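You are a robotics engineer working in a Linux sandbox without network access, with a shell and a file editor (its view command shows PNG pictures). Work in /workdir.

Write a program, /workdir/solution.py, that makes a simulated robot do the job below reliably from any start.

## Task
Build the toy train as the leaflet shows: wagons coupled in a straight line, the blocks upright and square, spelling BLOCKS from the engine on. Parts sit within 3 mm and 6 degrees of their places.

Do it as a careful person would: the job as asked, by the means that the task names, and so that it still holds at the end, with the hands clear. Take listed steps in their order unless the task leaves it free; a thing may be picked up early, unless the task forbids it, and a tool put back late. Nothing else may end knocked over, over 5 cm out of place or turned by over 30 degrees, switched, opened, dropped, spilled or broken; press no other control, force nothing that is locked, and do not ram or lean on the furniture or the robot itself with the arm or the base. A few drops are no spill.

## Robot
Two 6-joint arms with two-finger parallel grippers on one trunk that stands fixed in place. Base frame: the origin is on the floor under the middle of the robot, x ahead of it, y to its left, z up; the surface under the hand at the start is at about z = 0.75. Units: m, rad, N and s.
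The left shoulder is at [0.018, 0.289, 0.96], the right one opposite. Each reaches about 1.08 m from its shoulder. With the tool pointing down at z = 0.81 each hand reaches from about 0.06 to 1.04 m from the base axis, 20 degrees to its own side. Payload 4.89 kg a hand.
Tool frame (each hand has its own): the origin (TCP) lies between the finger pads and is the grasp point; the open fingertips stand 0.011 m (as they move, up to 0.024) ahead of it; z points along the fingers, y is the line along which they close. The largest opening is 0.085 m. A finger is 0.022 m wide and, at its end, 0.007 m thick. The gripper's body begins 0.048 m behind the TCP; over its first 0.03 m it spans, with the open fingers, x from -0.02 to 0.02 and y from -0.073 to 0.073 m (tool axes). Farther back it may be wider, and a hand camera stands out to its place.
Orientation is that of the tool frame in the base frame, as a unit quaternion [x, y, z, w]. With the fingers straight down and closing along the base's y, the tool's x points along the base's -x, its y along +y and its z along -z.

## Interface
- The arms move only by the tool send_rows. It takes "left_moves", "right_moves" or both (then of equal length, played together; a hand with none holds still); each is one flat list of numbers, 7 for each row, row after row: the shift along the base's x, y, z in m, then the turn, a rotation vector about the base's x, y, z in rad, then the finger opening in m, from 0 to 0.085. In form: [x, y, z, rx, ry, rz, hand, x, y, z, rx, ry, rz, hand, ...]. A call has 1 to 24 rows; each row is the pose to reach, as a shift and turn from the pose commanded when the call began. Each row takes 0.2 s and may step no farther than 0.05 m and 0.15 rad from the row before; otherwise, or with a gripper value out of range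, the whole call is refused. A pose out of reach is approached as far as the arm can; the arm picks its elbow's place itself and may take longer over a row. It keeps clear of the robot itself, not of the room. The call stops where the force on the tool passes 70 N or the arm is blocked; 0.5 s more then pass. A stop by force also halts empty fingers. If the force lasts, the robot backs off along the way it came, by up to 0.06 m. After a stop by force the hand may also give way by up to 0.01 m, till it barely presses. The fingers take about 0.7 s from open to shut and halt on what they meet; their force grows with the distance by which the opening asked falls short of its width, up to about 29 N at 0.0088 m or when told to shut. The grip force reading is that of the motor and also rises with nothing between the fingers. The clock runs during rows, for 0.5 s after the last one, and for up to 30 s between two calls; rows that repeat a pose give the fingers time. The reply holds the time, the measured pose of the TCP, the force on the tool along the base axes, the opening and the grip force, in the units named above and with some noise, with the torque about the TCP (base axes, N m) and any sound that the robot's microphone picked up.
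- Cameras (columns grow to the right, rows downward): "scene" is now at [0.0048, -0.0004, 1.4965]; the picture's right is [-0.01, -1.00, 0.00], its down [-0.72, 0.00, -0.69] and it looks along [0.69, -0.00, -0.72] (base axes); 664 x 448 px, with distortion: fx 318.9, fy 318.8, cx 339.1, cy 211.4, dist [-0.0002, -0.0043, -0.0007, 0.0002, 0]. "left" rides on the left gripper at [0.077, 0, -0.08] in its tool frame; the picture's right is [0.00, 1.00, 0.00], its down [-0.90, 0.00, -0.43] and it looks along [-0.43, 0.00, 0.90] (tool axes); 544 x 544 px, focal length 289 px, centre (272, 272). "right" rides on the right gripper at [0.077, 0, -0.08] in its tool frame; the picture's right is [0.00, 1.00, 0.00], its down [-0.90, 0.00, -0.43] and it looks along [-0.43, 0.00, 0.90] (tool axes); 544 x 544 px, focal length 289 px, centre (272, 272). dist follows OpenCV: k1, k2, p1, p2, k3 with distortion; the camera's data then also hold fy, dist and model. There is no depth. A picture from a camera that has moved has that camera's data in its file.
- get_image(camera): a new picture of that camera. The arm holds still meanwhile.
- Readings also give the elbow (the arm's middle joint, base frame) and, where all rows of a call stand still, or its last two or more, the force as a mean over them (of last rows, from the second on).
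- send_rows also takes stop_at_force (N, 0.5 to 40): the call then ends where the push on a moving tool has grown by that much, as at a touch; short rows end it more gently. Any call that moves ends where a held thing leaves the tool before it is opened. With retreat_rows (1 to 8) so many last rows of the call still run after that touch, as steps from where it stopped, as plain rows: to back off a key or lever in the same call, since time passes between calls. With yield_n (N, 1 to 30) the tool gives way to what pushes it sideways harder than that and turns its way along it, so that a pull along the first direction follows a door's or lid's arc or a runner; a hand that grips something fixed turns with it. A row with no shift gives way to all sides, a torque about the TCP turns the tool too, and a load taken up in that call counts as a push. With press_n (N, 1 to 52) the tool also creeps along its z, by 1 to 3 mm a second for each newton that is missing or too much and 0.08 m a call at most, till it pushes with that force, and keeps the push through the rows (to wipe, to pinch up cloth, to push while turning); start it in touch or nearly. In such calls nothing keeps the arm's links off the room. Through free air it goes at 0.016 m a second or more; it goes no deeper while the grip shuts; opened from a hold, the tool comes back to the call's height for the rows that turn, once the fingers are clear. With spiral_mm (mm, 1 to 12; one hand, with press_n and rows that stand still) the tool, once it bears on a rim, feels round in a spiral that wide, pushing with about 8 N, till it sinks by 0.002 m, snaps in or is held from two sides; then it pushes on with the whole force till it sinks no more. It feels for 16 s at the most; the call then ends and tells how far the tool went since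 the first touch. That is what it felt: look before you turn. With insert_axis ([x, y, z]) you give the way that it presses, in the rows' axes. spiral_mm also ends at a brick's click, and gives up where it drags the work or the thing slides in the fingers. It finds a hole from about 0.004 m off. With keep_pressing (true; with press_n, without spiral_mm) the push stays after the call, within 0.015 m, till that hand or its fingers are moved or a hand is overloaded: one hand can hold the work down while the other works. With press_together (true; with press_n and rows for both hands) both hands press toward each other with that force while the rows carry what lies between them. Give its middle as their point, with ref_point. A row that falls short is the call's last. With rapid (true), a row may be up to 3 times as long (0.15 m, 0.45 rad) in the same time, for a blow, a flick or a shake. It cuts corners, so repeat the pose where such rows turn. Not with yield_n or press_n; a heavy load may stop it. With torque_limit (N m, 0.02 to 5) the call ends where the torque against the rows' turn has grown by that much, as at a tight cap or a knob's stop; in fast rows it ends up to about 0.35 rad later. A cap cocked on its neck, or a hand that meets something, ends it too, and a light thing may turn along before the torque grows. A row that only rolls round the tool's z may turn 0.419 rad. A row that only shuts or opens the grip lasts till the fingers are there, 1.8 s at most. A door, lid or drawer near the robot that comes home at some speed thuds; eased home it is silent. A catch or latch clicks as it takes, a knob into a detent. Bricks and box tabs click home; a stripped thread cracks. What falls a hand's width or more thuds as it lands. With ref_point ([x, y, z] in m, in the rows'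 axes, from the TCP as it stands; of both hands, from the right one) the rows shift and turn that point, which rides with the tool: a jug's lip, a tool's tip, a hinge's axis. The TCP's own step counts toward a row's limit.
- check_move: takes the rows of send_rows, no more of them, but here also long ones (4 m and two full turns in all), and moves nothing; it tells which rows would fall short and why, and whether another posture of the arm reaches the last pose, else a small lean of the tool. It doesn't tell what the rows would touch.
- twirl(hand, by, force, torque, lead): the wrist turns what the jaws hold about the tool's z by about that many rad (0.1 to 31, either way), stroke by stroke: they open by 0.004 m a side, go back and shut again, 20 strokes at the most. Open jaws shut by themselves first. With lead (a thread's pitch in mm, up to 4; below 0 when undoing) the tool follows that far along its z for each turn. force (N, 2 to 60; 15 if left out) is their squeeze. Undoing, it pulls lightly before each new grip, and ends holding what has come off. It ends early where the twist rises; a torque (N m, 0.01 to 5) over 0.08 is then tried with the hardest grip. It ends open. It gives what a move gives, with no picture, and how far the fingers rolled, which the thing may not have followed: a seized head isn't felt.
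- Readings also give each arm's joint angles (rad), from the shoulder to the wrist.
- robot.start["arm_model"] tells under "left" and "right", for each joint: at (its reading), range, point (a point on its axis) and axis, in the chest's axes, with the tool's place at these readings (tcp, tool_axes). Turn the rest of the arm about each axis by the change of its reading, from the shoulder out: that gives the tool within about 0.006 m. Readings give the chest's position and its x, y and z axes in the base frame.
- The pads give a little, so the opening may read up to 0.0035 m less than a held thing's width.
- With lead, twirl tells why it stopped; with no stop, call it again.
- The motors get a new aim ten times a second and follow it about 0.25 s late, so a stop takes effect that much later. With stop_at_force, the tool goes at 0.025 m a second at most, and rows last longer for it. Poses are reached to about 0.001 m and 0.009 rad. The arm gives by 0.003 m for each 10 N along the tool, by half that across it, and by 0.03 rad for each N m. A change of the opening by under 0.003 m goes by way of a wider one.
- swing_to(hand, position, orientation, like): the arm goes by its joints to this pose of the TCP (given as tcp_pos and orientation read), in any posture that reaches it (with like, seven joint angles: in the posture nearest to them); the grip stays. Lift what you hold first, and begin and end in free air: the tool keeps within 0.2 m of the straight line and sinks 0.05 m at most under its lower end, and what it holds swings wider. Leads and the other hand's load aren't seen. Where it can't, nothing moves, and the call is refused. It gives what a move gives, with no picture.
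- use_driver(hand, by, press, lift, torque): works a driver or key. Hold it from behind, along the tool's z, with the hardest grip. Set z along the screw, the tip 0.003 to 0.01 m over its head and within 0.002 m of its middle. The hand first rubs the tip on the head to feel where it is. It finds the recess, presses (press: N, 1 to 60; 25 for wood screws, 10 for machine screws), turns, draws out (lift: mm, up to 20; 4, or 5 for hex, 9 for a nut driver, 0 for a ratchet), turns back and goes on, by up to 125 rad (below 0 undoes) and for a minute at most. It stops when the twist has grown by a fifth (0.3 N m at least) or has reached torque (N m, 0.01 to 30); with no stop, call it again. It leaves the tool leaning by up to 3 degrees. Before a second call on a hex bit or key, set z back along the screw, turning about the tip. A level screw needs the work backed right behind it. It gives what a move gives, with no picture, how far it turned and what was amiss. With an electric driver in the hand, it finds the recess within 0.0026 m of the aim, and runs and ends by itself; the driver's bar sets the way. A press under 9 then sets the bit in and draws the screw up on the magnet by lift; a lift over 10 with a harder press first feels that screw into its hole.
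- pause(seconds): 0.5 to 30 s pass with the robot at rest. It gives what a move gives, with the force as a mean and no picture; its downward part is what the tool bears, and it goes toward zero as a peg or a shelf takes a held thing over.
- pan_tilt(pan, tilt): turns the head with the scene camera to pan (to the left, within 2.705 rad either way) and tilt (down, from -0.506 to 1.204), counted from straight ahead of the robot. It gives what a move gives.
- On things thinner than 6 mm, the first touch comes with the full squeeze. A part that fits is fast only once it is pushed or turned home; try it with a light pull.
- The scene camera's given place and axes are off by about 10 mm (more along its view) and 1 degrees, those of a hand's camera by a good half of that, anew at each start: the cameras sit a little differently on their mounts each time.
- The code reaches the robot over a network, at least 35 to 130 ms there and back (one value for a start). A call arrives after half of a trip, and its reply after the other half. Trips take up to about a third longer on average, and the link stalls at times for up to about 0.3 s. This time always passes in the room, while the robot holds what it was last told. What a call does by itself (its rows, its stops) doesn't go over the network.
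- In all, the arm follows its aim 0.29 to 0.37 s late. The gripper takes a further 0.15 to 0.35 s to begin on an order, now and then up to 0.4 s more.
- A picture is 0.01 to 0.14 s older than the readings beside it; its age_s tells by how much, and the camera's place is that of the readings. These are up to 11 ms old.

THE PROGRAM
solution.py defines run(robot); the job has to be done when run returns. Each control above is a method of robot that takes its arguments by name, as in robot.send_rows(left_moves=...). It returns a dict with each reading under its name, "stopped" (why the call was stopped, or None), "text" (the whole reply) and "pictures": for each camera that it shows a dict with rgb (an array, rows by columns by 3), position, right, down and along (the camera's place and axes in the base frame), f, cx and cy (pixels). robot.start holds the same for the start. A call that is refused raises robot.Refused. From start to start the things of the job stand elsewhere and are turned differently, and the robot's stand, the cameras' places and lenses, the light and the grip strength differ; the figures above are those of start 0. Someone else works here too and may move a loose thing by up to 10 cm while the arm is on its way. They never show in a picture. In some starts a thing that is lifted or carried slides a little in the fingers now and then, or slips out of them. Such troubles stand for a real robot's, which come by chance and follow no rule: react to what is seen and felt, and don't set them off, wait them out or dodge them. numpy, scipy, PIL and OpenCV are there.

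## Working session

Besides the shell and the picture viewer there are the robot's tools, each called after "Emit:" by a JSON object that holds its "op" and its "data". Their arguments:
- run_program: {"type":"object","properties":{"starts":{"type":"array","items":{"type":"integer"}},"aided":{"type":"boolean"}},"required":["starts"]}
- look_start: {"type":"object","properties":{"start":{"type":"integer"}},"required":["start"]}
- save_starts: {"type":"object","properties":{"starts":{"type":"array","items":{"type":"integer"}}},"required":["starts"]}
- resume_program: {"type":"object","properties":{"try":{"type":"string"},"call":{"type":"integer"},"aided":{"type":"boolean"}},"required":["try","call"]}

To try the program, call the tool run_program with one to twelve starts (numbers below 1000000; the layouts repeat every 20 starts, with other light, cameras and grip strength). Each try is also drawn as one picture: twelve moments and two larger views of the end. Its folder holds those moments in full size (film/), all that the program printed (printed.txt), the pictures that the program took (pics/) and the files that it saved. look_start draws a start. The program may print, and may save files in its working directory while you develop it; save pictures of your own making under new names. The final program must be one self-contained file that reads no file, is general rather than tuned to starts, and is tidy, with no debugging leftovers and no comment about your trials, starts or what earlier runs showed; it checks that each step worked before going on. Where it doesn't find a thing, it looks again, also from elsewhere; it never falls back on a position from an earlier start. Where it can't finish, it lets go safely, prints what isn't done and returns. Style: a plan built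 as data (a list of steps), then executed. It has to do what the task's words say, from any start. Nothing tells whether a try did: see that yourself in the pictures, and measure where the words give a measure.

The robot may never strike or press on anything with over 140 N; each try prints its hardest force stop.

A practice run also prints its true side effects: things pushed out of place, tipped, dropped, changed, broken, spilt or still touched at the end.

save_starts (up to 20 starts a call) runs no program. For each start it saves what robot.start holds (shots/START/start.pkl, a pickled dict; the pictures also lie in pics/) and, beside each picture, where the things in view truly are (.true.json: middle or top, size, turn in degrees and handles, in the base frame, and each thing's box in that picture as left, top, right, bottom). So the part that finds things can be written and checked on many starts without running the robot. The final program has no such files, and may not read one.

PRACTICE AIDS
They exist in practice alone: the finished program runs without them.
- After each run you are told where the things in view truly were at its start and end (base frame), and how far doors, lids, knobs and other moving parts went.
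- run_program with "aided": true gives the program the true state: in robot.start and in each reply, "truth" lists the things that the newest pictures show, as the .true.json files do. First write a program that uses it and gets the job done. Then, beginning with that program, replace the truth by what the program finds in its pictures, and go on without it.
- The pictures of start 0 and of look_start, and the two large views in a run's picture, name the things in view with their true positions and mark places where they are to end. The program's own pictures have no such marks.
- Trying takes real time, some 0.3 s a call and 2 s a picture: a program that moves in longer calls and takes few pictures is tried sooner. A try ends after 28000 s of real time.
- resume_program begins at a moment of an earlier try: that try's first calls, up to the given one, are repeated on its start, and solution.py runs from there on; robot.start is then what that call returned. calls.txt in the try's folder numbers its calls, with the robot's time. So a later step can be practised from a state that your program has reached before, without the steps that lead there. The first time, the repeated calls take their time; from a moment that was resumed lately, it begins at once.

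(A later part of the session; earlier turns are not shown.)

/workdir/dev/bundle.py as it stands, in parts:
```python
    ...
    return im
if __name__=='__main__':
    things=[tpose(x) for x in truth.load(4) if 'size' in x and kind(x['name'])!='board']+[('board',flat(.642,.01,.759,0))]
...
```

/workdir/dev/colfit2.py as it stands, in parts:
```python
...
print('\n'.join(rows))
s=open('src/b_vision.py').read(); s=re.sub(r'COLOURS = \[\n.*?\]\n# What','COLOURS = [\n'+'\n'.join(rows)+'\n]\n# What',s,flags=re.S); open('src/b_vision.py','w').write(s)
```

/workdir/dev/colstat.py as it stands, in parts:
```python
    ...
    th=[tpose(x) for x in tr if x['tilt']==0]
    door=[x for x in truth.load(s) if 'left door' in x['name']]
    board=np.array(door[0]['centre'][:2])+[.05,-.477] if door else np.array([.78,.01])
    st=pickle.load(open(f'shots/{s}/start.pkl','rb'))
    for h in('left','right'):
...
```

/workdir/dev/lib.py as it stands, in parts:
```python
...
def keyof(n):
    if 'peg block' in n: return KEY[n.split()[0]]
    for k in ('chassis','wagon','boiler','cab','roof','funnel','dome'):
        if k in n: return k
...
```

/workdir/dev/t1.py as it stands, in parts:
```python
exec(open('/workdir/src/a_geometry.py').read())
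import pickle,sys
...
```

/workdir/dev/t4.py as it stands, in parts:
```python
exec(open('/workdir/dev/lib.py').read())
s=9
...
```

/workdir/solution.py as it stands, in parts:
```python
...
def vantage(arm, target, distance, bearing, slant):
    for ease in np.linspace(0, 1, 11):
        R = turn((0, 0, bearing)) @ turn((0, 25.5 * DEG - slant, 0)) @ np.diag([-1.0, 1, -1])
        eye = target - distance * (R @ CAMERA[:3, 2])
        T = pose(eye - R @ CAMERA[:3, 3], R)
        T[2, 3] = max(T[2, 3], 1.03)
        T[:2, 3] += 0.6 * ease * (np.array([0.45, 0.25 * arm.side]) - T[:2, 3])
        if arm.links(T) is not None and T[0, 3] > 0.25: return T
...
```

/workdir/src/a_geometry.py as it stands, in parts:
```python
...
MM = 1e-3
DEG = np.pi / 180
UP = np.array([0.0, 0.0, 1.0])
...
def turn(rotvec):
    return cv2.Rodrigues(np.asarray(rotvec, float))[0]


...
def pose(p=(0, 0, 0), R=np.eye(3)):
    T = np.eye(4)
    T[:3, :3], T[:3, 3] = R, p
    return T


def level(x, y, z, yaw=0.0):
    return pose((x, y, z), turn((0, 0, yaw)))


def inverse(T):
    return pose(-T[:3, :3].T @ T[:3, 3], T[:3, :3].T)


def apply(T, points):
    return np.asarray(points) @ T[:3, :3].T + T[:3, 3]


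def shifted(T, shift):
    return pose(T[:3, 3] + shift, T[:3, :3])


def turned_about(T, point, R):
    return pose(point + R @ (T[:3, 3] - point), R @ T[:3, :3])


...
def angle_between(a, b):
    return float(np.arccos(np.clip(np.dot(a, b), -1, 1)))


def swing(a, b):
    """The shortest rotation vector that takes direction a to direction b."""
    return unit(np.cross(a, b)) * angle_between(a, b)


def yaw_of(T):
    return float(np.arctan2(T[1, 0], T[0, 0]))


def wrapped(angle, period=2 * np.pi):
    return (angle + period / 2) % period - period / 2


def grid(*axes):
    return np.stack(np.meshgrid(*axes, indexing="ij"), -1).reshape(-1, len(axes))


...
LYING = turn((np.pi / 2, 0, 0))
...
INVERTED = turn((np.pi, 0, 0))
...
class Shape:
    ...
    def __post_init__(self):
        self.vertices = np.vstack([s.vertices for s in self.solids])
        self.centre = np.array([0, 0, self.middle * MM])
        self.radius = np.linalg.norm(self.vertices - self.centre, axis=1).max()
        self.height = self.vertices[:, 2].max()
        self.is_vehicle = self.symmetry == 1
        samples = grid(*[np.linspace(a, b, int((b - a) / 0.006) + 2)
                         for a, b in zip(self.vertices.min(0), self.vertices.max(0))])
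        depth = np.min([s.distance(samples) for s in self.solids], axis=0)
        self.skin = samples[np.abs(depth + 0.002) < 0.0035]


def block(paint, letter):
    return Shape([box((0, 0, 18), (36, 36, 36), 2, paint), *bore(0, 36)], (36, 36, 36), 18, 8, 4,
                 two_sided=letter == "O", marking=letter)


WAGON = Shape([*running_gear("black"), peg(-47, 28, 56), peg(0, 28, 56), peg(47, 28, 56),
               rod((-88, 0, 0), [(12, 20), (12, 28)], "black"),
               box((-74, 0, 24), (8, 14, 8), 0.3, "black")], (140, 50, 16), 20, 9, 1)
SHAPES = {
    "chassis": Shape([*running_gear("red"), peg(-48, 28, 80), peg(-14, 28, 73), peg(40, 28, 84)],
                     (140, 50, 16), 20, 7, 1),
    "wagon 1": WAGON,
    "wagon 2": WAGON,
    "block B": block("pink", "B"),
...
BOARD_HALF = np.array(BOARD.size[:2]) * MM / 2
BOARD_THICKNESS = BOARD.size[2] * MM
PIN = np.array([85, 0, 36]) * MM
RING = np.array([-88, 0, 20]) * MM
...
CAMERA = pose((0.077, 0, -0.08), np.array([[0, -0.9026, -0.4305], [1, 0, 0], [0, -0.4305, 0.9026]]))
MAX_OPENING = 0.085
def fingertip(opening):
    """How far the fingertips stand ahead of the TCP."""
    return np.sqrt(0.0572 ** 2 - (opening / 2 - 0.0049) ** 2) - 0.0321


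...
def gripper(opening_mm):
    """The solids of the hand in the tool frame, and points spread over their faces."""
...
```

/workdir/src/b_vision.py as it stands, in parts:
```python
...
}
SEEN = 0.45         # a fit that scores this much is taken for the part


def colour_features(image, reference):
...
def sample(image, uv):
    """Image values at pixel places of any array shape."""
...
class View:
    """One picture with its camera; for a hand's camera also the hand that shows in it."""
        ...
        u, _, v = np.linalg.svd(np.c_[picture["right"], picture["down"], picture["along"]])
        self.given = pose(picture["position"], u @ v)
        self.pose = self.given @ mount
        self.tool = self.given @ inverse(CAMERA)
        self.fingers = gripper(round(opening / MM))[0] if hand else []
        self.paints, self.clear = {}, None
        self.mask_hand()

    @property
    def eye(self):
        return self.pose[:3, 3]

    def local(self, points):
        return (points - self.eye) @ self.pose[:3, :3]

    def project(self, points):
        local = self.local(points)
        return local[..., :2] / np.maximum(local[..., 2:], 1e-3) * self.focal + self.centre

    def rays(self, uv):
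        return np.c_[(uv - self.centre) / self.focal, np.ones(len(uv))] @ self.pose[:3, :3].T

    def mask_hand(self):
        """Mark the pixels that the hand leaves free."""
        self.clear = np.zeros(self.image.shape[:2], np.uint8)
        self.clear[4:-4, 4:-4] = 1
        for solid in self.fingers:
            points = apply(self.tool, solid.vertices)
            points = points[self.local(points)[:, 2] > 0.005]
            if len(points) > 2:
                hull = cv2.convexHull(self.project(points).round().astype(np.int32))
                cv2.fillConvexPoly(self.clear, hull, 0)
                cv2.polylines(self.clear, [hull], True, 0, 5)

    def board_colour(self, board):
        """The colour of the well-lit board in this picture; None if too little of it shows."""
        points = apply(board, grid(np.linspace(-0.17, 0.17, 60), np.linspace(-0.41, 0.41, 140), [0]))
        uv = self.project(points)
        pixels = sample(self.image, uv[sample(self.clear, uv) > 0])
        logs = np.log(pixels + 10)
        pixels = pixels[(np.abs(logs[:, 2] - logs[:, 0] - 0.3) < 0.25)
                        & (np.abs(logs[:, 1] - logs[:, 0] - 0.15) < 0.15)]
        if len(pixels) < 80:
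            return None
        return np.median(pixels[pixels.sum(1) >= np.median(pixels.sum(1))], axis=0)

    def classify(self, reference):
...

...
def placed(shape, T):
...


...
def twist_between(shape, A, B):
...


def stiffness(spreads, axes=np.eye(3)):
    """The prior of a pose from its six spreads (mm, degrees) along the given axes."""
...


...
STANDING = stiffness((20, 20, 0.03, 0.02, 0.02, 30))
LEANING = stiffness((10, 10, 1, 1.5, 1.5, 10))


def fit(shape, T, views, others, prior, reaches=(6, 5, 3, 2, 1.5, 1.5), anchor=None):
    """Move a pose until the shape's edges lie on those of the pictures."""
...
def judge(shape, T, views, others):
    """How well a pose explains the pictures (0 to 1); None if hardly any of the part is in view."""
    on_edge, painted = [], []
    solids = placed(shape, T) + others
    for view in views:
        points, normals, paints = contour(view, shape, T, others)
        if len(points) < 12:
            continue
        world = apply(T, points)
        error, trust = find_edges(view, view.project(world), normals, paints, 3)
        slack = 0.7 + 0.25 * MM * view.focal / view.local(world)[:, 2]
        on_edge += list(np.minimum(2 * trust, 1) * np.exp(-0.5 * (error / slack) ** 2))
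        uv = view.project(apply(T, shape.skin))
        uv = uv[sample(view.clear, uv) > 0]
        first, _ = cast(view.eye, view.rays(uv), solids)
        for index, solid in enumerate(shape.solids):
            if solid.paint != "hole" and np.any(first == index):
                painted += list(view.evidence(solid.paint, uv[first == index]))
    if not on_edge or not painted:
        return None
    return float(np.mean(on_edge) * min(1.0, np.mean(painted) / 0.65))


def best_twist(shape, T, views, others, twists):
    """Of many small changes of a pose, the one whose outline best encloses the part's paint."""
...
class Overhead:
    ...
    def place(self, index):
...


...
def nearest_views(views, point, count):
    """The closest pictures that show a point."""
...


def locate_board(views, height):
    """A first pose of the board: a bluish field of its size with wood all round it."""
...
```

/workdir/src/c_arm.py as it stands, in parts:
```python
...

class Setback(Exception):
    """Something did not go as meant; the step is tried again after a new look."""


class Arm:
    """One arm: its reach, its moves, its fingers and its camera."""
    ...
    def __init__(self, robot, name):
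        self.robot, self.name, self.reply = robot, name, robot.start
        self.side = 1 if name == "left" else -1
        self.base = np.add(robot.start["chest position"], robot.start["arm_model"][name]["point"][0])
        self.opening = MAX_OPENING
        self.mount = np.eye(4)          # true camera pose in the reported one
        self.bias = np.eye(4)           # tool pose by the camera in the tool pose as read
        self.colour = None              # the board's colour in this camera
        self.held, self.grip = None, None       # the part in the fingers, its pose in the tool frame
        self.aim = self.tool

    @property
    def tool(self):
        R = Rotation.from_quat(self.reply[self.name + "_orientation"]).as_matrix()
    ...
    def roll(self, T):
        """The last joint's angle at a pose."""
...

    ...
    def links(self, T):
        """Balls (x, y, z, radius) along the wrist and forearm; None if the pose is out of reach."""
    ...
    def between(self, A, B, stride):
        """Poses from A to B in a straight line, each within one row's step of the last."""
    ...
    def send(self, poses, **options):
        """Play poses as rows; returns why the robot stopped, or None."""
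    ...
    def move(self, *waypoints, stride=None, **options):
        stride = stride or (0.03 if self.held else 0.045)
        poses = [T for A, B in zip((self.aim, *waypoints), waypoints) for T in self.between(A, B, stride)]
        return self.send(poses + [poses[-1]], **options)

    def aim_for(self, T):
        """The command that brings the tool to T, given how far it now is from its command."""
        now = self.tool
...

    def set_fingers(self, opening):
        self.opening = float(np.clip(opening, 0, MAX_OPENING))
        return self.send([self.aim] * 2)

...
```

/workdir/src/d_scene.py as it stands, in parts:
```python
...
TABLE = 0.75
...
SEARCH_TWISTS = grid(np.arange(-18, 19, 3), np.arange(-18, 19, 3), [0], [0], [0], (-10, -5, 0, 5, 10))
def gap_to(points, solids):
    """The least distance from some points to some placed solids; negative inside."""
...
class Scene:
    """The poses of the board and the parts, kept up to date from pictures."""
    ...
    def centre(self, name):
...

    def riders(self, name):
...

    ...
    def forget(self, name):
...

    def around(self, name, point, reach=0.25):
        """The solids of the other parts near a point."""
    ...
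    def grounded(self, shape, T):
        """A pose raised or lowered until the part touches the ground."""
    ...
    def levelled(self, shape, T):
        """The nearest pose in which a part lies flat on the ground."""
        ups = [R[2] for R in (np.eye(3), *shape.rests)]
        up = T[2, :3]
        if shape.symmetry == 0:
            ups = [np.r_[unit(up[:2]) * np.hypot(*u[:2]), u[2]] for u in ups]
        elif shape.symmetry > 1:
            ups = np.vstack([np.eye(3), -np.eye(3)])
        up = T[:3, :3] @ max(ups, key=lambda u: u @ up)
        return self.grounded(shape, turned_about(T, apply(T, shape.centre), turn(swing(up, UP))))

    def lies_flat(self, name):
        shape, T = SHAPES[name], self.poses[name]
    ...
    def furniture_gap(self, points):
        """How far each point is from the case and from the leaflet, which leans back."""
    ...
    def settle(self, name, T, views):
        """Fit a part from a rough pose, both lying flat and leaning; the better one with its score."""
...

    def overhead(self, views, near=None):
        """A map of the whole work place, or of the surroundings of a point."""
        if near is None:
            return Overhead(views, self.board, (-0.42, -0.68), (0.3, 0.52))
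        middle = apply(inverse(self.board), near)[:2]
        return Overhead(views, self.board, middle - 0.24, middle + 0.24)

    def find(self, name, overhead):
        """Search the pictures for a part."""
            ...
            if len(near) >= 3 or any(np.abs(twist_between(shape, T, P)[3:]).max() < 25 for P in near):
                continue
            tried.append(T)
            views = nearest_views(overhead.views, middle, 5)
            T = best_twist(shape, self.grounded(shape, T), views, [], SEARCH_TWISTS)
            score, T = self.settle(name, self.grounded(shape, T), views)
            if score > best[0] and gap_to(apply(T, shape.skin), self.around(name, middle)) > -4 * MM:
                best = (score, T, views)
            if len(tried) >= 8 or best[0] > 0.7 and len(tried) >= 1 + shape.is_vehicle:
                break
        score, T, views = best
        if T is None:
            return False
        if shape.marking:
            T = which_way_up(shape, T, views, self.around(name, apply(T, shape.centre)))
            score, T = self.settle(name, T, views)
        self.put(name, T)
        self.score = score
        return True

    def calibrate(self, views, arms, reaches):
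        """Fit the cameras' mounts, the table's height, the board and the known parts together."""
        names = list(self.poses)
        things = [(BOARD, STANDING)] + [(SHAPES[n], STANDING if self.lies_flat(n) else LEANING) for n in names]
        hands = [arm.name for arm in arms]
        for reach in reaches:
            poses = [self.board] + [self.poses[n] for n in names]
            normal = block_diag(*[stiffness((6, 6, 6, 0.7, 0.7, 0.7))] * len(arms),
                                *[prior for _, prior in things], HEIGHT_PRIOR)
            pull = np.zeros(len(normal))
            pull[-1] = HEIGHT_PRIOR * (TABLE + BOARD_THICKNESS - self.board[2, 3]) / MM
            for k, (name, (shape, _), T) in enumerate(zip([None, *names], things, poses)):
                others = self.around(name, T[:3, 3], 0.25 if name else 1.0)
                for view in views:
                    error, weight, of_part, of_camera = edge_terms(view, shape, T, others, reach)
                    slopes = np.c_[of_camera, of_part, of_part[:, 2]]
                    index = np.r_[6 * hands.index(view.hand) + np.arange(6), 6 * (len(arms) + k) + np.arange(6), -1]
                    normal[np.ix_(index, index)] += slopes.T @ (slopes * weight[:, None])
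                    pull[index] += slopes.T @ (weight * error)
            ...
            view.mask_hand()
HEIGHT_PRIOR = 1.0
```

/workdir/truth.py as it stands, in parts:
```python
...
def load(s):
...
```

```bash
cd /workdir && python3 - <<'E'
s=open('src/b_vision.py').read()
a=s.index('    def mask_hand'); b=s.index('    def board_colour')
s=s[:a]+'''    def mask_hand(self, cargo=()):
        """Mark the pixels that the hand, and the solids that it holds, leave free."""
        self.clear = np.zeros(self.image.shape[:2], np.uint8)
        self.clear[4:-4, 4:-4] = 1
        for solid, T in [(finger, self.tool) for finger in self.fingers] + list(cargo):
            points = apply(T, solid.vertices)
            points = points[self.local(points)[:, 2] > 0.005]
            if len(points) > 2:
                hull = cv2.convexHull(self.project(points).round().astype(np.int32))
                cv2.fillConvexPoly(self.clear, hull, 0)
                cv2.polylines(self.clear, [hull], True, 0, 5)

'''+s[b:]
s=s.replace('''    if not on_edge or not painted:
        return None''','''    if len(on_edge) < 25 or not painted:
        return None''')
s=s.replace('''LEANING = stiffness((10, 10, 1, 1.5, 1.5, 10))
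''','''LEANING = stiffness((10, 10, 1, 1.5, 1.5, 10))
STILL = stiffness((0.5, 0.5, 0.03, 0.02, 0.02, 0.7))
''')
open('src/b_vision.py','w').write(s)

s=open('src/a_geometry.py').read()
s=s.replace('''        self.skin = samples[np.abs(depth + 0.002) < 0.0035]
''','''        self.skin = samples[np.abs(depth + 0.002) < 0.0035]

    def twins(self, T):
        """The poses in which the part looks and serves the same as in T."""
        count = self.symmetry or 12
        spins = [T @ level(0, 0, 0, 2 * np.pi * k / count) for k in range(count)]
        flipped = turned_about(np.eye(4), self.centre, INVERTED)
        return spins + [P @ flipped for P in spins if self.two_sided]

    def nearest_twin(self, T, model):
        if self.symmetry == 0:
            spin = T[:3, :3].T @ model[:3, :3]
            return T @ level(0, 0, 0, np.arctan2(spin[1, 0] - spin[0, 1], spin[0, 0] + spin[1, 1]))
        return max(self.twins(T), key=lambda P: np.sum(P[:3, :3] * model[:3, :3]))
''')
open('src/a_geometry.py','w').write(s)

s=open('src/c_arm.py').read()
s=s.replace('''        self.aim = self.tool

''','''        self.aim = self.tool
        self.home = pose((0.3, 0.42 * self.side, 1.12), DOWN)

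''')
s=s.replace('''class Setback(Exception):''','''DOWN = np.diag([-1.0, 1.0, -1.0])


class Setback(Exception):''')
s=s.replace('''        poses = [T for A, B in zip((self.aim, *waypoints), waypoints) for T in self.between(A, B, stride)]
        return self.send(poses + [poses[-1]], **options)''','''        legs = zip((self.aim, *waypoints), waypoints)
        return self.send([T for A, B in legs for T in (*self.between(A, B, stride), B)], **options)''')
s=s.replace('''    def set_fingers''','''    def vantage(self, target, distance, bearing, slant, lowest):
        """A pose within reach from which the camera looks at a point, slanting towards the bearing."""
        R = turn(bearing * UP) @ turn((0, np.arccos(CAMERA[2, 2]) - slant, 0)) @ DOWN
        ideal = target - R @ (distance * CAMERA[:3, 2] + CAMERA[:3, 3])
        ideal[2] = max(ideal[2], lowest)
        handy = np.array([0.45, 0.25 * self.side, ideal[2]])
        for share in np.linspace(0, 1, 17):
            T = pose(ideal + share * (handy - ideal), R)
            if self.links(T) is not None and T[0, 3] > 0.25 and self.side * T[1, 3] > -0.3:
                return T
        return None

    def set_fingers''')
open('src/c_arm.py','w').write(s)

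s=open('src/d_scene.py').read()
s=s.replace('''    def overhead(self''','''    def track(self, name, views):
        """Refit a part where it is believed to be: True, False, or None if it is not in view."""
        shape, T = SHAPES[name], self.poses[name]
        others = self.around(name, self.centre(name))
        upright = name in self.hosts or self.lies_flat(name)
        T = fit(shape, T, views, others, STILL if upright else LEANING, (6, 4, 3, 2, 1.5))
        score = judge(shape, T, views, others)
        if score is not None and score < SURE and name not in self.hosts:
            rough = best_twist(shape, T, views, others, SEARCH_TWISTS)
            again, moved = self.settle(name, rough, views)
            if again > score + 0.12:
                score, T = again, moved
        self.score = score
        if score is None:
            return None
        if score >= SEEN:
            self.put(name, T)
        return score >= SEEN

    def overhead(self''')
s=s.replace('''        up = T[:3, :3] @ max(ups, key=lambda u: u @ up)
        return self.grounded(shape, turned_about(T, apply(T, shape.centre), turn(swing(up, UP))))
''','''        up = T[:3, :3] @ max(ups, key=lambda u: u @ up)
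        return self.grounded(shape, turned_about(T, apply(T, shape.centre), turn(swing(up, UP))))
''')
s=s.replace('''        self.put(name, T)
        self.score = score
        return True
''','''        if shape.symmetry == 0:
            T = T @ level(0, 0, 0, np.arctan2(T[2, 1], T[2, 0]))
        if shape.two_sided:
            T = max(shape.twins(T), key=lambda P: P[2, 2])
        self.put(name, T)
        self.score = score
        return True
''')
s=s.replace("HEIGHT_PRIOR = 1.0\n","").replace("HEIGHT_PRIOR * (TABLE","(TABLE").replace("HEIGHT_PRIOR)","1.0)")
open('src/d_scene.py','w').write(s)
s=open('src/b_vision.py').read()
s=s.replace('''SEEN = 0.45         # a fit that scores this much is taken for the part
''','''SEEN = 0.45         # a fit that scores this much is taken for the part
SURE = 0.7          # and with this much no better one is looked for
''')
open('src/b_vision.py','w').write(s)
E
sed -i 's/best\[0\] > 0.7 and len/best[0] > SURE and len/' src/d_scene.py
cat > src/e_planner.py <<'E'


# ---------------------------------------------------------------- choosing grips and places

TRAIN_SPAN = (-0.075, 0.445)        # from the engine's middle to both ends of the train
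LANE = 0.06                         # half the width that is kept clear along the train
HOVER = 0.07


@lru_cache(maxsize=None)
def grips(shape):
    """The ways to hold a shape: tool poses in its frame, widths and costs."""
    if shape.symmetry == 0:
        closings = [turn(angle * DEG * UP)[:, 1] for angle in range(0, 360, 30)]
    else:
        closings = [sign * axis for axis in np.eye(3) for sign in (1, -1)
                    if axis[1] or not shape.is_vehicle]
    found = []
    for closing, angle, short in itertools.product(closings, range(0, 360, 15), (0, 3, 6)):
        width = MM * (np.abs(closing) @ shape.size if shape.symmetry else shape.size[0])
        along = turn(closing * angle * DEG) @ np.eye(3)[0 if closing[2] else 2]
        tool = pose(shape.centre + along * ((shape.reach_in - short) * MM - fingertip(width)),
                    np.c_[np.cross(closing, along), closing, along])
        hand = apply(tool, gripper(round(width / MM) + 9)[1])
        if gap_to(hand, placed(shape, np.eye(4))) > 2 * MM:
            found.append((tool, width, 0.1 * short ** 2 + 3 * (width > 0.06)))
    return tuple(np.array(column) for column in zip(*found))


@dataclass
class Stance:
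    """What it takes to have the hand round a part at one place."""
    cost: float
    opening: float
    in_the_way: frozenset
    roll: float


@dataclass
class Transfer:
    """One pick and one put with the same grip."""
    cost: float
    arm: Arm
    hold: np.ndarray            # the tool's pose in the part's frame
    width: float
    pick: Stance
    put: Stance
    target: np.ndarray
    arrives: bool = False       # the target is the goal, not a place on the way


class Planner:
    """Finds grips, free places and clear ways in a scene."""

    def __init__(self, scene, arms):
        self.scene, self.arms = scene, arms
        self.line = None                # the engine's pose in the finished train
        self.fixed = set()              # the parts that are built in

    def gaps(self, arm, tool, opening, name, cargo=np.zeros((0, 3))):
        """The room between an arm and everything but the named part; None if out of reach."""
        scene, balls = self.scene, arm.links(tool)
        if balls is None:
            return None
        points = np.vstack([apply(tool, gripper(round(opening / MM))[1]), cargo,
                            balls[:, :3] - np.outer(balls[:, 3], UP)])
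        gaps = {"ground": (points[:, 2] - scene.ground(points)).min(),
                "furniture": min(scene.furniture_gap(points).min(),
                                 (scene.furniture_gap(balls[:, :3]) - balls[:, 3]).min())}
        low = points[points[:, 2] < scene.board[2, 3] + 0.125]
        for other in scene.poses.keys() - {name, *scene.riders(name)}:
            near = low[np.square(low - scene.centre(other)).sum(1) < (SHAPES[other].radius + 0.02) ** 2]
            if len(near):
                gaps[other] = gap_to(near, placed(SHAPES[other], scene.poses[other]))
        return gaps

    def stance(self, arm, tool, width, name):
        """The best finger opening for a grip at this pose; None if there is none."""
        if arm.side * tool[1, 3] < -0.3 or arm.links(shifted(tool, 0.12 * UP)) is None:
            return None
        tips = apply(tool, grid((-0.011, 0.011), (-width / 2, width / 2), [fingertip(width)]))
        if (tips[:, 2] - self.scene.ground(tips)).min() < 1.5 * MM:
            return None
        awkward = ((angle_between(tool[:3, 2], -UP) / (15 * DEG)) ** 2
                   + 10 * max(0.0, -0.05 - arm.side * tool[1, 3])
                   + 2 * (abs(arm.roll(tool)) > 2.6))
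        options = []
        for cost, margin in ((awkward, 0.018), (awkward + 2, 0.009)):
            opening = min(width + margin, MAX_OPENING)
            gaps = self.gaps(arm, tool, opening, name)
            if gaps is None:
                return None
            ground, furniture = gaps.pop("ground"), gaps.pop("furniture")
            touched = frozenset(other for other, gap in gaps.items() if gap < 2 * MM)
            if ground < 1.5 * MM or furniture < 5 * MM or touched & self.fixed:
                continue
            tight = [max(0.0, 0.009 - gap) / 0.003 for other, gap in gaps.items()
                     if other not in self.fixed and other not in touched]
            cost += 30 * len(touched) + np.square(tight + [max(0.0, 0.03 - furniture) / 0.007]).sum()
            options.append(Stance(cost, opening, touched, arm.roll(tool)))
            if cost < awkward + 2:
                break
        return min(options, key=lambda option: option.cost, default=None)

    def stances(self, name, T, known, among=None):
        """The possible stances round a part at a pose, by (arm, index of the grip)."""
        holds, widths, _ = grips(SHAPES[name])
        tools = T @ holds
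        found = {}
        for index in np.flatnonzero((tools[:, 2, 2] < -0.47) & (np.abs(tools[:, 2, 1]) < 0.55)):
            for arm in self.arms:
                if among is None or (arm, index) in among:
                    key = (arm, (tools[index].round(4) + 0.0).tobytes())
                    if key not in known:
                        known[key] = self.stance(arm, tools[index], widths[index], name)
                    if known[key]:
                        found[arm, index] = known[key]
        return found

    def transfer(self, name, picks, targets, known):
        """The cheapest transfer from some stances to one of some (cost, pose) targets."""
        holds, widths, costs = grips(SHAPES[name])
        best = None
        for extra, target in sorted(targets, key=lambda item: item[0]):
            useful = {key for key, pick in picks.items()
                      if best is None or extra + costs[key[1]] + pick.cost < best.cost}
            for (arm, index), put in self.stances(name, target, known, useful).items():
                pick = picks[arm, index]
                cost = (extra + costs[index] + pick.cost + put.cost + 0.4 * abs(put.roll - pick.roll)
                        + 0.15 * abs(pick.roll - arm.roll(arm.aim)) + 1.0 * arm.resting
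                        + 1.5 * abs((target @ holds[index])[:3, 1] @ self.line[:3, 0]))
                if best is None or cost < best.cost:
                    best = Transfer(cost, arm, holds[index], widths[index], pick, put, target)
        return best

    def in_lane(self, points, span=TRAIN_SPAN, line=None):
        local = apply(inverse(self.line if line is None else line), points)
        return ((np.abs(local[..., 1]) < LANE) & (local[..., 0] > span[0] - 0.015)
                & (local[..., 0] < span[1] + 0.015))

    def lane_users(self, span=TRAIN_SPAN, line=None):
        """The loose parts that lie in a stretch of the train's lane."""
        return [name for name, T in self.scene.poses.items() if name not in self.fixed
                and self.in_lane(apply(T, SHAPES[name].skin), span, line).any()]

    def choose_line(self):
        """Lay the train's lane along the board, where both arms reach it and little is in the way."""
        board = self.scene.board
        lines = [board @ level(x, y, 0, -np.pi / 2)
                 for x, y in grid(np.arange(-0.15, 0.06, 0.005), np.arange(0.06, 0.27, 0.02))]

        def effort(line):
            users = set(self.lane_users(line=line)) - {"chassis"}
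            return (sum(1 + SHAPES[name].is_vehicle for name in users) + 4 * abs(line[1, 3] - 0.185)
                    + 2 * abs(line[0, 3] - 0.58) + 30 * max(0.0, line[0, 3] - 0.68))
        self.line = min(lines, key=effort)

    def free_places(self, name, near, orientations):
        """For each orientation, the best spot to set a part down outside the lane, with its cost."""
        scene, shape, cell = self.scene, SHAPES[name], 0.005
        low, size = np.array([-0.5, -0.7]), (200, 280)
        cells = apply(scene.board, grid(low[0] + cell * np.arange(size[0]), low[1] + cell * np.arange(size[1]), [0]))
        free = np.uint8(scene.furniture_gap(cells) > 0.07).reshape(size)
        for other in scene.poses.keys() - {name}:
            at = (apply(inverse(scene.board) @ scene.poses[other], SHAPES[other].skin)[:, :2] - low) / cell
            free[tuple(np.clip(at.round().astype(int), 0, np.array(size) - 1).T)] = 0
        room = cv2.distanceTransform(free, cv2.DIST_L2, 5) * cell
        spots = apply(scene.board, grid(np.arange(-0.32, 0.16, 0.015), np.arange(-0.4, 0.38, 0.015), [0]))
        spots = spots[(spots[:, 0] > 0.36) & (spots[:, 0] < 0.8)]
        places = []
        for R in orientations:
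            rest = resting(shape, R)
            outline = cv2.convexHull(np.float32(apply(rest, shape.vertices)[:, :2]))[:, 0]
            outline = np.vstack([apply(rest, shape.skin[::len(shape.skin) // 40 + 1]),
                                 np.c_[outline, np.zeros(len(outline))]])
            points = spots[:, None] + outline
            local = apply(inverse(scene.board), points)[..., :2]
            rim = (np.abs(local) - BOARD_HALF).max(2)
            gap = sample(room, (local - low)[..., ::-1] / cell).min(1)
            cost = (8 * np.linalg.norm(spots - near, axis=1) + 2 * (rim.min(1) > 0)
                    + (np.maximum(0, 0.06 - gap) / 0.015) ** 2)
            cost[(gap < 0.015) | self.in_lane(points).any(1) | ((rim.max(1) > -0.004) & (rim.min(1) < 0.025))] = np.inf
            if np.isfinite(cost.min()):
                places.append((cost.min(), scene.grounded(shape, shifted(rest, spots[np.argmin(cost)]))))
        return places

    def stages(self, name):
        """Places at which to regrip a part or to leave it for later."""
        scene, shape = self.scene, SHAPES[name]
        now = scene.levelled(shape, scene.poses[name])[:3, :3]
        sides = [(0, np.eye(3))] + [(6, now)] * int(now[2, 2] < 0.9)
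        if now[2, 2] < -0.9:
            lying = shape.rests[0] if shape.symmetry == 0 else LYING
            sides += [(3, lying @ turn(k * np.pi / 2 * UP)) for k in range(4)]
        middle = np.array([0.55, 0, scene.board[2, 3]])
        return [(cost + extra + penalty, T)
                for penalty, R in sides for extra, near in ((0, scene.centre(name)), (1, middle))
                for cost, T in self.free_places(name, near, [turn(k * np.pi / 4 * UP) @ R for k in range(8)])]

    def park(self, name):
        known = {}
        return self.transfer(name, self.stances(name, self.scene.poses[name], known), self.stages(name), known)

    def route(self, name, goal):
        """The next transfer on a part's way to a goal, by way of regrips where need be."""
        known, goals = {}, [(0, T) for T in SHAPES[name].twins(goal)]
        picks = self.stances(name, self.scene.poses[name], known)
        direct = self.transfer(name, picks, goals, known)
        if direct:
            direct.arrives = True
            if direct.cost < 22 or not picks:
                return direct
        stages = [(cost, T, self.stances(name, T, known)) for cost, T in self.stages(name)]
        onward = goals
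        for _ in range(3):
            moves = [(cost, T, self.transfer(name, there, onward, known)) for cost, T, there in stages]
            onward = [(0.3 * cost + move.cost + 10, T) for cost, T, move in moves if move]
            first = self.transfer(name, picks, onward, known)
            if first or direct:
                return min(filter(None, (direct, first)), key=lambda move: move.cost)
        return None

    def way(self, arm, T):
        """Waypoints that take the tool to T, as low as is clear of everything."""
        cargo = apply(arm.grip, SHAPES[arm.held].skin) if arm.held else np.zeros((0, 3))
        opening = float(np.clip(arm.width, 0, MAX_OPENING))

        def raised(P, height):
            return shifted(P, max(0.0, height - P[2, 3]) * UP)

        def clear(P):
            gaps = self.gaps(arm, P, opening, arm.held, apply(P, cargo))
            return gaps is not None and min(gaps.values()) > 0.011

        def pulled_in(P, share):
            return shifted(P, share * (np.array([0.45, 0.2 * arm.side, P[2, 3]]) - P[:3, 3]))

        lowest = min(arm.aim[2, 3], T[2, 3])
        for share, height in itertools.product((0, 0.3, 0.7), lowest + np.arange(0, 0.3, 0.025)):
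            start, end = raised(arm.aim, height), raised(T, height)
            across = [start, pulled_in(start, share), pulled_in(end, share), end] if share else [start, end]
            if all(clear(P) for A, B in zip(across, across[1:]) for P in arm.between(A, B, 0.02)):
                points = [arm.aim, *across, T]
                return [B for A, B in zip(points, points[1:]) if not np.allclose(A, B, atol=1e-5)] or [T]
        raise Setback(f"the {arm.name} arm has no clear way")
E
python3 - <<'E'
s=open('/workdir/src/c_arm.py').read()
s=s.replace('''    @property
    def width(self):''','''    @property
    def resting(self):
        return np.linalg.norm(self.aim[:3, 3] - self.home[:3, 3]) < 0.02

    @property
    def width(self):''')
open('/workdir/src/c_arm.py','w').write(s)
E
cat > src/f_builder.py <<'E'


# ---------------------------------------------------------------- the plan

@dataclass(frozen=True)
class Step:
    """Put a part at its place on, or behind, a vehicle."""
    part: str
    host: str = ""
    x: float = 0                # its place along the host, mm
    z: float = 0                # the height of its underside there, mm
    entry: float = 0            # how far it goes down over its peg or pin, mm


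PLAN = [
    Step("chassis"),
    Step("boiler", "chassis", x=-31, z=28, entry=52),
    Step("cab", "chassis", x=40, z=28, entry=56),
    Step("funnel", "chassis", x=-48, z=62, entry=18),
    Step("dome", "chassis", x=-14, z=62, entry=11),
    Step("roof", "chassis", x=40, z=74, entry=10),
    Step("wagon 1", "chassis", x=173, entry=16),
    Step("wagon 2", "wagon 1", x=173, entry=16),
    Step("block B", "wagon 1", x=-47, z=28, entry=28),
    Step("block L", "wagon 1", x=0, z=28, entry=28),
    Step("block O", "wagon 1", x=47, z=28, entry=28),
    Step("block C", "wagon 2", x=-47, z=28, entry=28),
    Step("block K", "wagon 2", x=0, z=28, entry=28),
    Step("block S", "wagon 2", x=47, z=28, entry=28),
]
# Each hand's pictures of the work place: the point looked at (board frame, y towards the hand's
# side), and the bearing and slant of the look in degrees.
SURVEY = [(0.0, 0.24, 0, 15), (0.03, 0.02, -20, 42), (0.0, 0.28, 80, 32),
          (0.0, 0.04, -80, 34), (-0.08, 0.25, -140, 14), (0.08, 0.22, 25, 40)]
TOUCH = 6                       # N
TRIES = 14                      # transfers and setbacks for one step


# ---------------------------------------------------------------- carrying it out

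class Builder:
    """Carries out steps: looks, picks, puts, checks, and recovers from setbacks."""

    def __init__(self, robot):
        self.robot = robot
        self.arms = [Arm(robot, "left"), Arm(robot, "right")]
        self.scene = self.planner = None

    # ------------------------------------------------------------ moving and looking

    def travel(self, arm, T):
        """Bring a tool to a pose through free air, with the other arm out of the way."""
        for other in self.arms:
            if other is not arm and not other.resting:
                self.go(other, *self.planner.way(other, other.home))
        self.go(arm, *self.planner.way(arm, T))

    def go(self, arm, *waypoints):
        stopped = arm.move(*waypoints)
        if stopped:
            raise Setback(f"the {arm.name} arm was stopped: {stopped}")

    def look(self, arm):
        view = arm.picture()
        colour = view.board_colour(self.scene.board)
        if colour is not None:
            arm.colour = colour
        view.classify(arm.colour)
        if arm.held:
            self.measure_grip(arm, view)
            view.mask_hand(placed(SHAPES[arm.held], view.tool @ arm.grip))
        return view

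    def measure_grip(self, arm, view):
        """See how the held part lies in the fingers now."""
        shape, axes = SHAPES[arm.held], view.tool[:3, :3]
        prior = stiffness((4, 0.4, 4, 0.6, 5, 0.6), axes)
        expected = view.tool @ arm.grip
        T = fit(shape, expected, [view], [], prior, (8, 6, 4, 3, 2, 2))
        score = judge(shape, T, [view], []) or 0
        if score < SURE:
            slides = grid(np.arange(-14, 15, 2), [0], np.arange(-8, 21, 2), [0], np.arange(-36, 37, 6), [0])
            rough = best_twist(shape, expected, [view], [], slides @ np.kron(np.eye(2), axes.T))
            slid = fit(shape, rough, [view], [], prior, (8, 6, 4, 3, 2, 2))
            again = judge(shape, slid, [view], []) or 0
            if again > score + 0.05:
                score, T = again, slid
        self.grip_score = score
        if score < 0.3:
            raise Setback(f"the {arm.held} is not seen in the fingers")
        arm.grip = inverse(view.tool) @ T
        self.scene.put(arm.held, T)

    def look_from(self, arm, target, distance, bearing, slant, lowest):
        T = arm.vantage(target, distance, bearing * DEG * arm.side, slant * DEG, lowest)
        if T is None:
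            return []
        if arm.opening < MAX_OPENING:
            arm.opening = MAX_OPENING
        self.travel(arm, T)
        return [self.look(arm)]

    def survey(self, offset=(0, 0)):
        board = self.scene.board
        return [view for arm in self.arms for x, y, bearing, slant in SURVEY
                for view in self.look_from(arm, apply(board, (x + offset[0], (y + offset[1]) * arm.side, 0)),
                                           0.42, bearing, slant, board[2, 3] + 0.27)]

    def look_around(self, point):
        """A few close pictures of one place."""
        arm = max(self.arms, key=lambda a: a.side * point[1] + 0.12 * (not a.resting))
        return [view for bearing, slant in ((0, 20), (70, 35), (-70, 35))
                for view in self.look_from(arm, point, 0.3, bearing, slant, self.scene.board[2, 3] + 0.16)]

    def take_stock(self, views, near=None):
        """Check the known parts against pictures, and search these for the missing ones."""
        scene = self.scene
        for name in SHAPES:
            if name in scene.poses:
                shown = nearest_views(views, scene.centre(name), 4)
                if shown and scene.track(name, shown) is False:
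                    scene.forget(name)
        overhead = scene.overhead(views, near)
        for name in SHAPES:
            if name not in scene.poses:
                scene.find(name, overhead)

    def begin(self):
        """Find the board, calibrate the hand cameras on it, find the parts and choose the line."""
        views = [View(picture, None if camera == "scene" else camera)
                 for camera, picture in self.robot.start["pictures"].items()]
        board = locate_board(views, TABLE + BOARD_THICKNESS)
        for pan, tilt in ((0, 0.9), (0.4, 0.7), (-0.4, 0.7)):
            if board is None:
                self.robot.pan_tilt(pan=pan, tilt=tilt)
                views.append(View(self.robot.get_image(camera="scene")["pictures"]["scene"]))
                board = locate_board(views[-1:], TABLE + BOARD_THICKNESS)
        if board is None:
            raise Setback("the work board is not in sight")
        self.scene = Scene(board)
        self.planner = Planner(self.scene, self.arms)
        views = self.survey()
        self.scene.calibrate(views, self.arms, (24, 20, 14, 10, 6, 4, 3, 2))
        self.take_stock(views)
        self.scene.calibrate(views, self.arms, (3, 2, 1.5))
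        self.planner.choose_line()

    def search(self, names):
        """Look again, and from other places, until the named parts are known."""
        for offset in ((0, 0), (-0.14, 0.08), (0.06, -0.1)):
            if all(name in self.scene.poses for name in names):
                return
            self.take_stock(self.survey(offset))
        missing = [name for name in names if name not in self.scene.poses]
        if missing:
            raise LookupError("not found: " + ", ".join(missing))

    # ------------------------------------------------------------ picking and putting

    def pick(self, name, move):
        arm, scene, shape = move.arm, self.scene, SHAPES[name]
        planned = scene.poses[name]
        self.focus = scene.centre(name)
        arm.opening = max(arm.opening, move.pick.opening)
        self.travel(arm, shifted(planned @ move.hold, HOVER * UP))
        if not scene.track(name, [self.look(arm)]):
            scene.forget(name)
            raise Setback(f"the {name} is not where it was")
        found = shape.nearest_twin(scene.poses[name], planned)
        if np.abs(twist_between(shape, planned, found)).max() > 5:
            raise Setback(f"the {name} has moved")
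        tool = found @ move.hold
        arm.opening = move.pick.opening
        self.go(arm, arm.aim_for(shifted(tool, (HOVER - 0.012) * UP)))
        if arm.move(arm.aim_for(tool), stride=0.01, stop_at_force=TOUCH):
            raise Setback(f"the hand met something on its way down to the {name}")
        arm.set_fingers(move.width - 0.014)
        if abs(arm.width - move.width + 0.0015) > 0.005:
            raise Setback(f"the fingers did not close on the {name}")
        arm.held, arm.grip = name, inverse(move.hold)
        scene.hosts.pop(name, None)
        self.look(arm)
        self.go(arm, shifted(arm.aim, HOVER * UP))

    def tool_for(self, arm, goal, height):
        """The tool pose that has the held part at a height over a goal."""
        shape = SHAPES[arm.held]
        if shape.symmetry == 0 and goal[2, 2] > 0.99:
            across = goal @ self.across
            tool = goal @ inverse(arm.grip)
            spin = wrapped(np.arctan2(*across[1::-1, 1]) - np.arctan2(*tool[1::-1, 1]))
            goal = goal @ level(0, 0, 0, spin)
        return shifted(goal @ inverse(arm.grip), height * UP)

    def put(self, move, step=None):
        """Set the held part down at the transfer's target, or at its place in the train."""
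        arm, scene = move.arm, self.scene
        name, shape = arm.held, SHAPES[arm.held]
        entry, host = (step.entry * MM, step.host) if step else (0, "")
        self.across = move.hold

        def goal():
            return shape.nearest_twin(self.goal(step), move.target) if host else move.target

        self.travel(arm, self.tool_for(arm, goal(), entry + 0.035))
        self.focus = goal()[:3, 3]
        views = [self.look(arm)]
        if host and scene.track(host, views) is False:
            raise Setback(f"the {host} is not where it was")
        for attempt in range(4):
            for _ in range(4):
                self.go(arm, arm.aim_for(self.tool_for(arm, goal(), entry + 0.005)))
                views[1:] = [self.look(arm)]
                error = twist_between(shape, scene.poses[name], shape.nearest_twin(goal(), scene.poses[name]))
                self.error = error
                if not step or (np.hypot(*error[:2]) < 0.5 and np.abs(error[3:]).max() < 1):
                    break
            deep = arm.aim_for(self.tool_for(arm, goal(), -0.0015))
            arm.move(deep, stride=0.004, stop_at_force=TOUCH)
            self.check_hold(arm)
            self.left = (arm.tool @ arm.grip)[2, 3] - goal()[2, 3]
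            if self.left < 0.002:
                break
            self.go(arm, shifted(arm.aim, 0.012 * UP))
        else:
            raise Setback(f"the {name} does not go down to its place")
        scene.put(name, goal())
        self.release(arm, move.put.opening)
        if host and not shape.is_vehicle:
            scene.hosts[name] = host
        views = [self.look(arm)]
        if host:
            scene.track(host, views)
        if not scene.track(name, views):
            scene.forget(name)
            raise Setback(f"the {name} did not stay where it was put")

    def check_hold(self, arm):
        if arm.held and arm.width < arm.opening + 0.003:
            raise Setback(f"the {arm.held} slipped out of the fingers")

    def release(self, arm, opening):
        arm.set_fingers(opening)
        arm.held = None
        self.go(arm, shifted(arm.aim, HOVER * UP))

    def recover(self):
        """After a setback: get the hands free and clear, and see how things now lie."""
        scene = self.scene
        for arm in self.arms:
            if arm.held and arm.width < arm.opening + 0.003:
                scene.forget(arm.held)
                arm.held, self.focus = None, np.r_[arm.tool[:2, 3], scene.board[2, 3]]
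            if not arm.held and arm.width < arm.opening + 0.02 and arm.opening < MAX_OPENING:
                arm.set_fingers(arm.width + 0.016)
            if arm.tool[2, 3] < scene.board[2, 3] + 0.15:
                arm.move(shifted(arm.aim, (scene.board[2, 3] + 0.15 - arm.tool[2, 3]) * UP))
            if arm.held:
                self.set_aside(arm)
        self.take_stock(self.look_around(self.focus), self.focus)

    def set_aside(self, arm):
        """Put the held part down at a free place, as it lies in the fingers."""
        name, scene, planner = arm.held, self.scene, self.planner
        scene.put(name, arm.tool @ arm.grip)
        hold, options = inverse(arm.grip), []
        for cost, T in planner.stages(name):
            stance = planner.stance(arm, shifted(T @ hold, 0.003 * UP), arm.width, name)
            if stance:
                options.append((cost + stance.cost + abs(stance.roll - arm.roll(arm.aim)), T, stance))
        _, T, stance = min(options, key=lambda option: option[0])
        self.travel(arm, shifted(T @ hold, 0.04 * UP))
        arm.move(arm.aim_for(shifted(T @ hold, -0.01 * UP)), stride=0.004, stop_at_force=TOUCH)
        scene.put(name, T)
        self.release(arm, stance.opening)

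    # ------------------------------------------------------------ steps

    def goal(self, step):
        """Where a step's part belongs, given where its host stands."""
        if not step.host:
            return self.planner.line
        host = self.scene.poses[step.host]
        if not SHAPES[step.part].is_vehicle:
            return host @ level(step.x * MM, 0, step.z * MM)
        pin = apply(host, PIN * (1, 1, 0))
        return level(*pin, yaw_of(self.scene.poses["chassis"])) @ level(*-RING[:2], 0)

    def is_done(self, step):
        poses = self.scene.poses
        if step.part not in poses or (step.host and step.host not in poses):
            return False
        shape, T = SHAPES[step.part], poses[step.part]
        error = twist_between(shape, shape.nearest_twin(self.goal(step), T), T)
        shift, angle = (2.0, 3.0) if step.host else (12.0, 4.0)
        return np.linalg.norm(error[:3]) < shift and np.linalg.norm(error[3:]) < angle

    def advance(self, step):
        """Make one transfer that brings a step nearer to done."""
        name, planner = step.part, self.planner
        self.search([name, step.host] if step.host else [name])
        goal, move = self.goal(step), None
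        in_the_way = []
        if SHAPES[name].is_vehicle:
            along = apply(inverse(planner.line) @ goal, SHAPES[name].vertices)[:, 0]
            in_the_way = [n for n in planner.lane_users((along.min(), along.max())) if n != name]
        if not in_the_way:
            move = planner.route(name, goal)
        for _ in range(4):
            if move:
                in_the_way = sorted(move.pick.in_the_way | move.put.in_the_way)
            if not in_the_way:
                break
            moves = [(other, planner.park(other)) for other in in_the_way]
            name, move = min(moves, key=lambda item: item[1].cost if item[1] else np.inf)
            in_the_way = []
        if move is None:
            raise Setback(f"there is no way to take the {name}")
        self.pick(name, move)
        self.put(move, step if move.arrives else None)

    def carry_out(self, step):
        for _ in range(TRIES):
            if self.is_done(step):
                self.planner.fixed.add(step.part)
                if not step.host:
                    self.planner.line = self.scene.poses[step.part]
                return True
            try:
                self.advance(step)
            except Setback as setback:
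                print(f"{step.part}: {setback}")
                self.recover()
        return False

    def withdraw(self):
        for arm in self.arms:
            if not arm.resting:
                self.go(arm, *self.planner.way(arm, arm.home))


def run(robot):
    builder = Builder(robot)
    builder.begin()
    for step in PLAN:
        if not builder.carry_out(step):
            break
    builder.withdraw()
E
cat > build.sh <<'E'
#!/bin/bash
cd /workdir; cat src/*.py "$@" > solution.py; python3 -c "import ast;ast.parse(open('solution.py').read())"
E
cat > dev/t5.py <<'E'
exec(open('/workdir/dev/lib.py').read())
# planning only, from the true poses of each layout
class R:
    def __init__(s,st): s.start=st
BOARDS={}
def true_scene(s):
    tr=truth.load(s); st=pickle.load(open(f'shots/{s}/start.pkl','rb'))
    door=[x for x in tr if 'left door' in x['name']]
    b=np.array(door[0]['centre'][:2])+[.05,-.477] if door else np.array([.7916,.01])
    sc=Scene(level(*b,.759)); w=0
    for x in tr:
        k=keyof(x['name']) if 'size' in x else None
        if not k: continue
        if k=='wagon':
            w+=1; k='wagon %d'%w
            if w>2: continue
        sh=SHAPES[k]; mid=(sh.vertices.min(0)+sh.vertices.max(0))/2; Rm=turn(x['yaw']*DEG*UP)
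        if x['tilt']>45: Rm=Rm@LYING
        T=pose(x['centre']-Rm@mid,Rm)
        if 0<x['tilt']<45:
            c=np.array(x['centre']); q=c[:2]-b; e=np.abs(q)-BOARD_HALF; d=np.zeros(3); i=np.argmax(e); d[i]=np.sign(q[i])
            T=turned_about(T,c,turn(np.cross(UP,d)*x['tilt']*DEG))
        sc.poses[k]=sc.grounded(sh,T)
    return st,sc
if __name__=='__main__':
  for s in map(int,sys.argv[1:]):
    st,sc=true_scene(s); B=Builder(R(st)); B.scene=sc; B.planner=Planner(sc,B.arms); t=time.time(); B.planner.choose_line(); log=[]
    def pick(name,m):
        tp=angle_between((sc.poses[name]@m.hold)[:3,2],-UP)/DEG; tq=angle_between((m.target@m.hold)[:3,2],-UP)/DEG
        log.append('%s%s:%s %.0f%s'%('' if m.arrives else '*',name.split()[-1],m.arm.name[0],m.cost,'(%.0f,%.0f)'%(tp,tq) if tp+tq>1 else ''))
        a=m.arm
        for o in B.arms:
            if o is not a: o.aim=o.home
        T=shifted(sc.poses[name]@m.hold,HOVER*UP); B.planner.way(a,T); a.aim=T; a.held=name; a.grip=inverse(m.hold); a.reply=dict(a.reply); a.reply[a.name+'_width']=m.width
    def put(m,step=None):
        a=m.arm; T=shifted(m.target@m.hold,((step.entry*MM if step else 0)+.035)*UP); B.planner.way(a,T); a.aim=shifted(m.target@m.hold,HOVER*UP)
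        sc.put(a.held,m.target); a.held=None; a.reply[a.name+'_width']=.085
    def recover():
        for a in B.arms: a.held=None
        raise RuntimeError
    B.pick,B.put,B.recover=pick,put,recover; B.search=lambda n:None
    try:
        for step in PLAN:
            if step.part in sc.poses and not B.carry_out(step): log.append('FAIL '+step.part); break
    except RuntimeError: log.append('FAIL')
    print(s,len(sc.poses),'line',B.planner.line[:2,3].round(2),'%.0fs'%(time.time()-t),' '.join(log),flush=True)
E
export OMP_NUM_THREADS=1 OPENBLAS_NUM_THREADS=1; python3 dev/t5.py 0 1
```

```text
0 14 line [0.68 0.19] 32s *funnel:l 1 chassis:l 2 boiler:l 4 cab:l 0 funnel:l 0 dome:l 0 roof:l 0 1:l 8(30,30) 2:r 1 B:r 1(12,0) L:r 0 O:r 1(15,0) C:l 4(15,15) K:r 20(45,45) S:r 0
funnel: there is no way to take the funnel
1 14 line [0.54 0.13] 34s *boiler:l 3 chassis:l 0 boiler:l 0 cab:l 0 FAIL
```

```bash
cd /workdir && export OMP_NUM_THREADS=1 OPENBLAS_NUM_THREADS=1; (python3 dev/t5.py 2 3 4 5 6 7 8 9 10 > /tmp/a.txt 2>&1 & python3 dev/t5.py 11 12 13 14 15 16 17 18 19 > /tmp/b.txt 2>&1; wait; cat /tmp/a.txt /tmp/b.txt)
```

```text
2 14 line [0.68 0.25] 42s *boiler:l 3 chassis:l 4(9,0) boiler:l 0 cab:l 0 funnel:l 0 dome:l 0 roof:l 12(15,15) *K:l 1 1:l 12(15,15) 2:r 2 B:r 1 L:r 1 O:r 0 C:r 1(15,0) K:r 0 S:r 0
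wagon 1: the right arm has no clear way
3 14 line [0.63 0.02] 15s *L:r 1 chassis:l 5 boiler:l 4 cab:l 0 funnel:l 2(15,15) dome:l 3(15,15) roof:l 6(15,15) 1:r 2 FAIL
roof: there is no way to take the roof
4 14 line [0.58 0.19] 17s *boiler:l 1 chassis:l 0 boiler:l 0 cab:l 2(15,15) funnel:l 4(15,15) dome:l 12(15,15) FAIL
wagon 1: the right arm has no clear way
5 14 line [0.57 0.19] 8s chassis:l 1(5,0) boiler:l 17(15,15) cab:l 2(15,15) funnel:l 11(15,15) dome:l 15 roof:l 3(15,15) 1:r 2 FAIL
6 14 line [0.55 0.18] 24s *roof:l 4(15,15) chassis:l 1 boiler:l 16(15,15) cab:l 22(45,45) funnel:l 3(15,15) dome:l 3(15,15) roof:l 3(15,15) *C:l 1 1:l 1 2:r 1 B:r 1 L:r 2(10,15) O:r 0 C:r 0 K:r 2(8,15) S:r 0
wagon 1: the right arm has no clear way
7 14 line [0.59 0.18] 15s chassis:l 4 boiler:l 0 cab:l 2(15,15) funnel:l 0 dome:l 0 roof:l 4(15,15) *L:l 1 1:r 2 FAIL
block C: the left arm has no clear way
8 14 line [0.63 0.22] 16s *cab:l 1 chassis:l 3(15,15) boiler:l 12(15,15) cab:l 0 funnel:l 0 dome:l 12(30,30) roof:l 13(30,30) 1:l 1 2:r 1 B:r 1 L:r 10(15,15) O:r 0 C:l 1 FAIL
9 14 line [0.58 0.18] 14s chassis:l 0 boiler:l 0 cab:l 3 funnel:l 21(45,45) dome:l 10 roof:l 0 1:l 1 *B:r 2 2:r 1 B:r 0 L:r 0 O:r 2(11,15) C:l 2 K:r 1 S:r 1(4,15)
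wagon 1: the right arm has no clear way
10 14 line [0.56 0.18] 17s chassis:l 1 boiler:l 0 cab:l 0 funnel:l 29(45,45) dome:l 1 roof:l 0 1:r 2 FAIL
block C: the left arm has no clear way
11 14 line [0.63 0.09] 34s *2:l 3 chassis:l 0 boiler:l 3(15,15) cab:l 23(45,45) funnel:l 2(15,15) dome:l 0 roof:l 4(15,15) 1:r 3 2:r 0 B:r 0 L:r 0 O:r 0 C:l 5(15,15) FAIL
roof: there is no way to take the roof
12 14 line [ 0.68 -0.01] 16s chassis:r 0 boiler:r 5(15,15) cab:l 11(15,15) funnel:l 2(15,15) dome:l 0 FAIL
cab: there is no way to take the cab
13 14 line [0.58 0.18] 18s chassis:l 1(6,0) boiler:l 26(30,30) FAIL
wagon 2: the right arm has no clear way
14 14 line [0.57 0.18] 22s *1:l 1 chassis:l 1 boiler:l 4 cab:l 2(15,15) funnel:l 16(15,15) dome:l 23(30,30) roof:l 0 1:l 0 *L:r 2 FAIL
roof: there is no way to take the roof
15 14 line [0.6  0.17] 15s chassis:r 2 boiler:l 5(15,15) cab:l 0 funnel:l 6(15,15) dome:l 0 FAIL
chassis: the right arm has no clear way
16 14 line [0.56 0.19] 7s *dome:l 1 *1:l 3 chassis:r 3 FAIL
chassis: the left arm has no clear way
17 14 line [0.53 0.18] 3s *cab:r 6 chassis:l 2 FAIL
wagon 2: the right arm has no clear way
18 14 line [0.65 0.19] 12s chassis:l 1 boiler:l 4 cab:l 10(30,30) funnel:l 0 dome:l 0 roof:l 3(15,15) 1:l 0 2:r 2 FAIL
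19 14 line [0.51 0.19] 24s *L:l 1 *cab:l 2 chassis:l 3 boiler:l 5 cab:l 0 funnel:l 0 dome:l 3(15,15) roof:l 0 1:l 0 2:r 2 B:r 1 L:r 1 O:r 0 C:r 0 K:r 0 S:r 0
```

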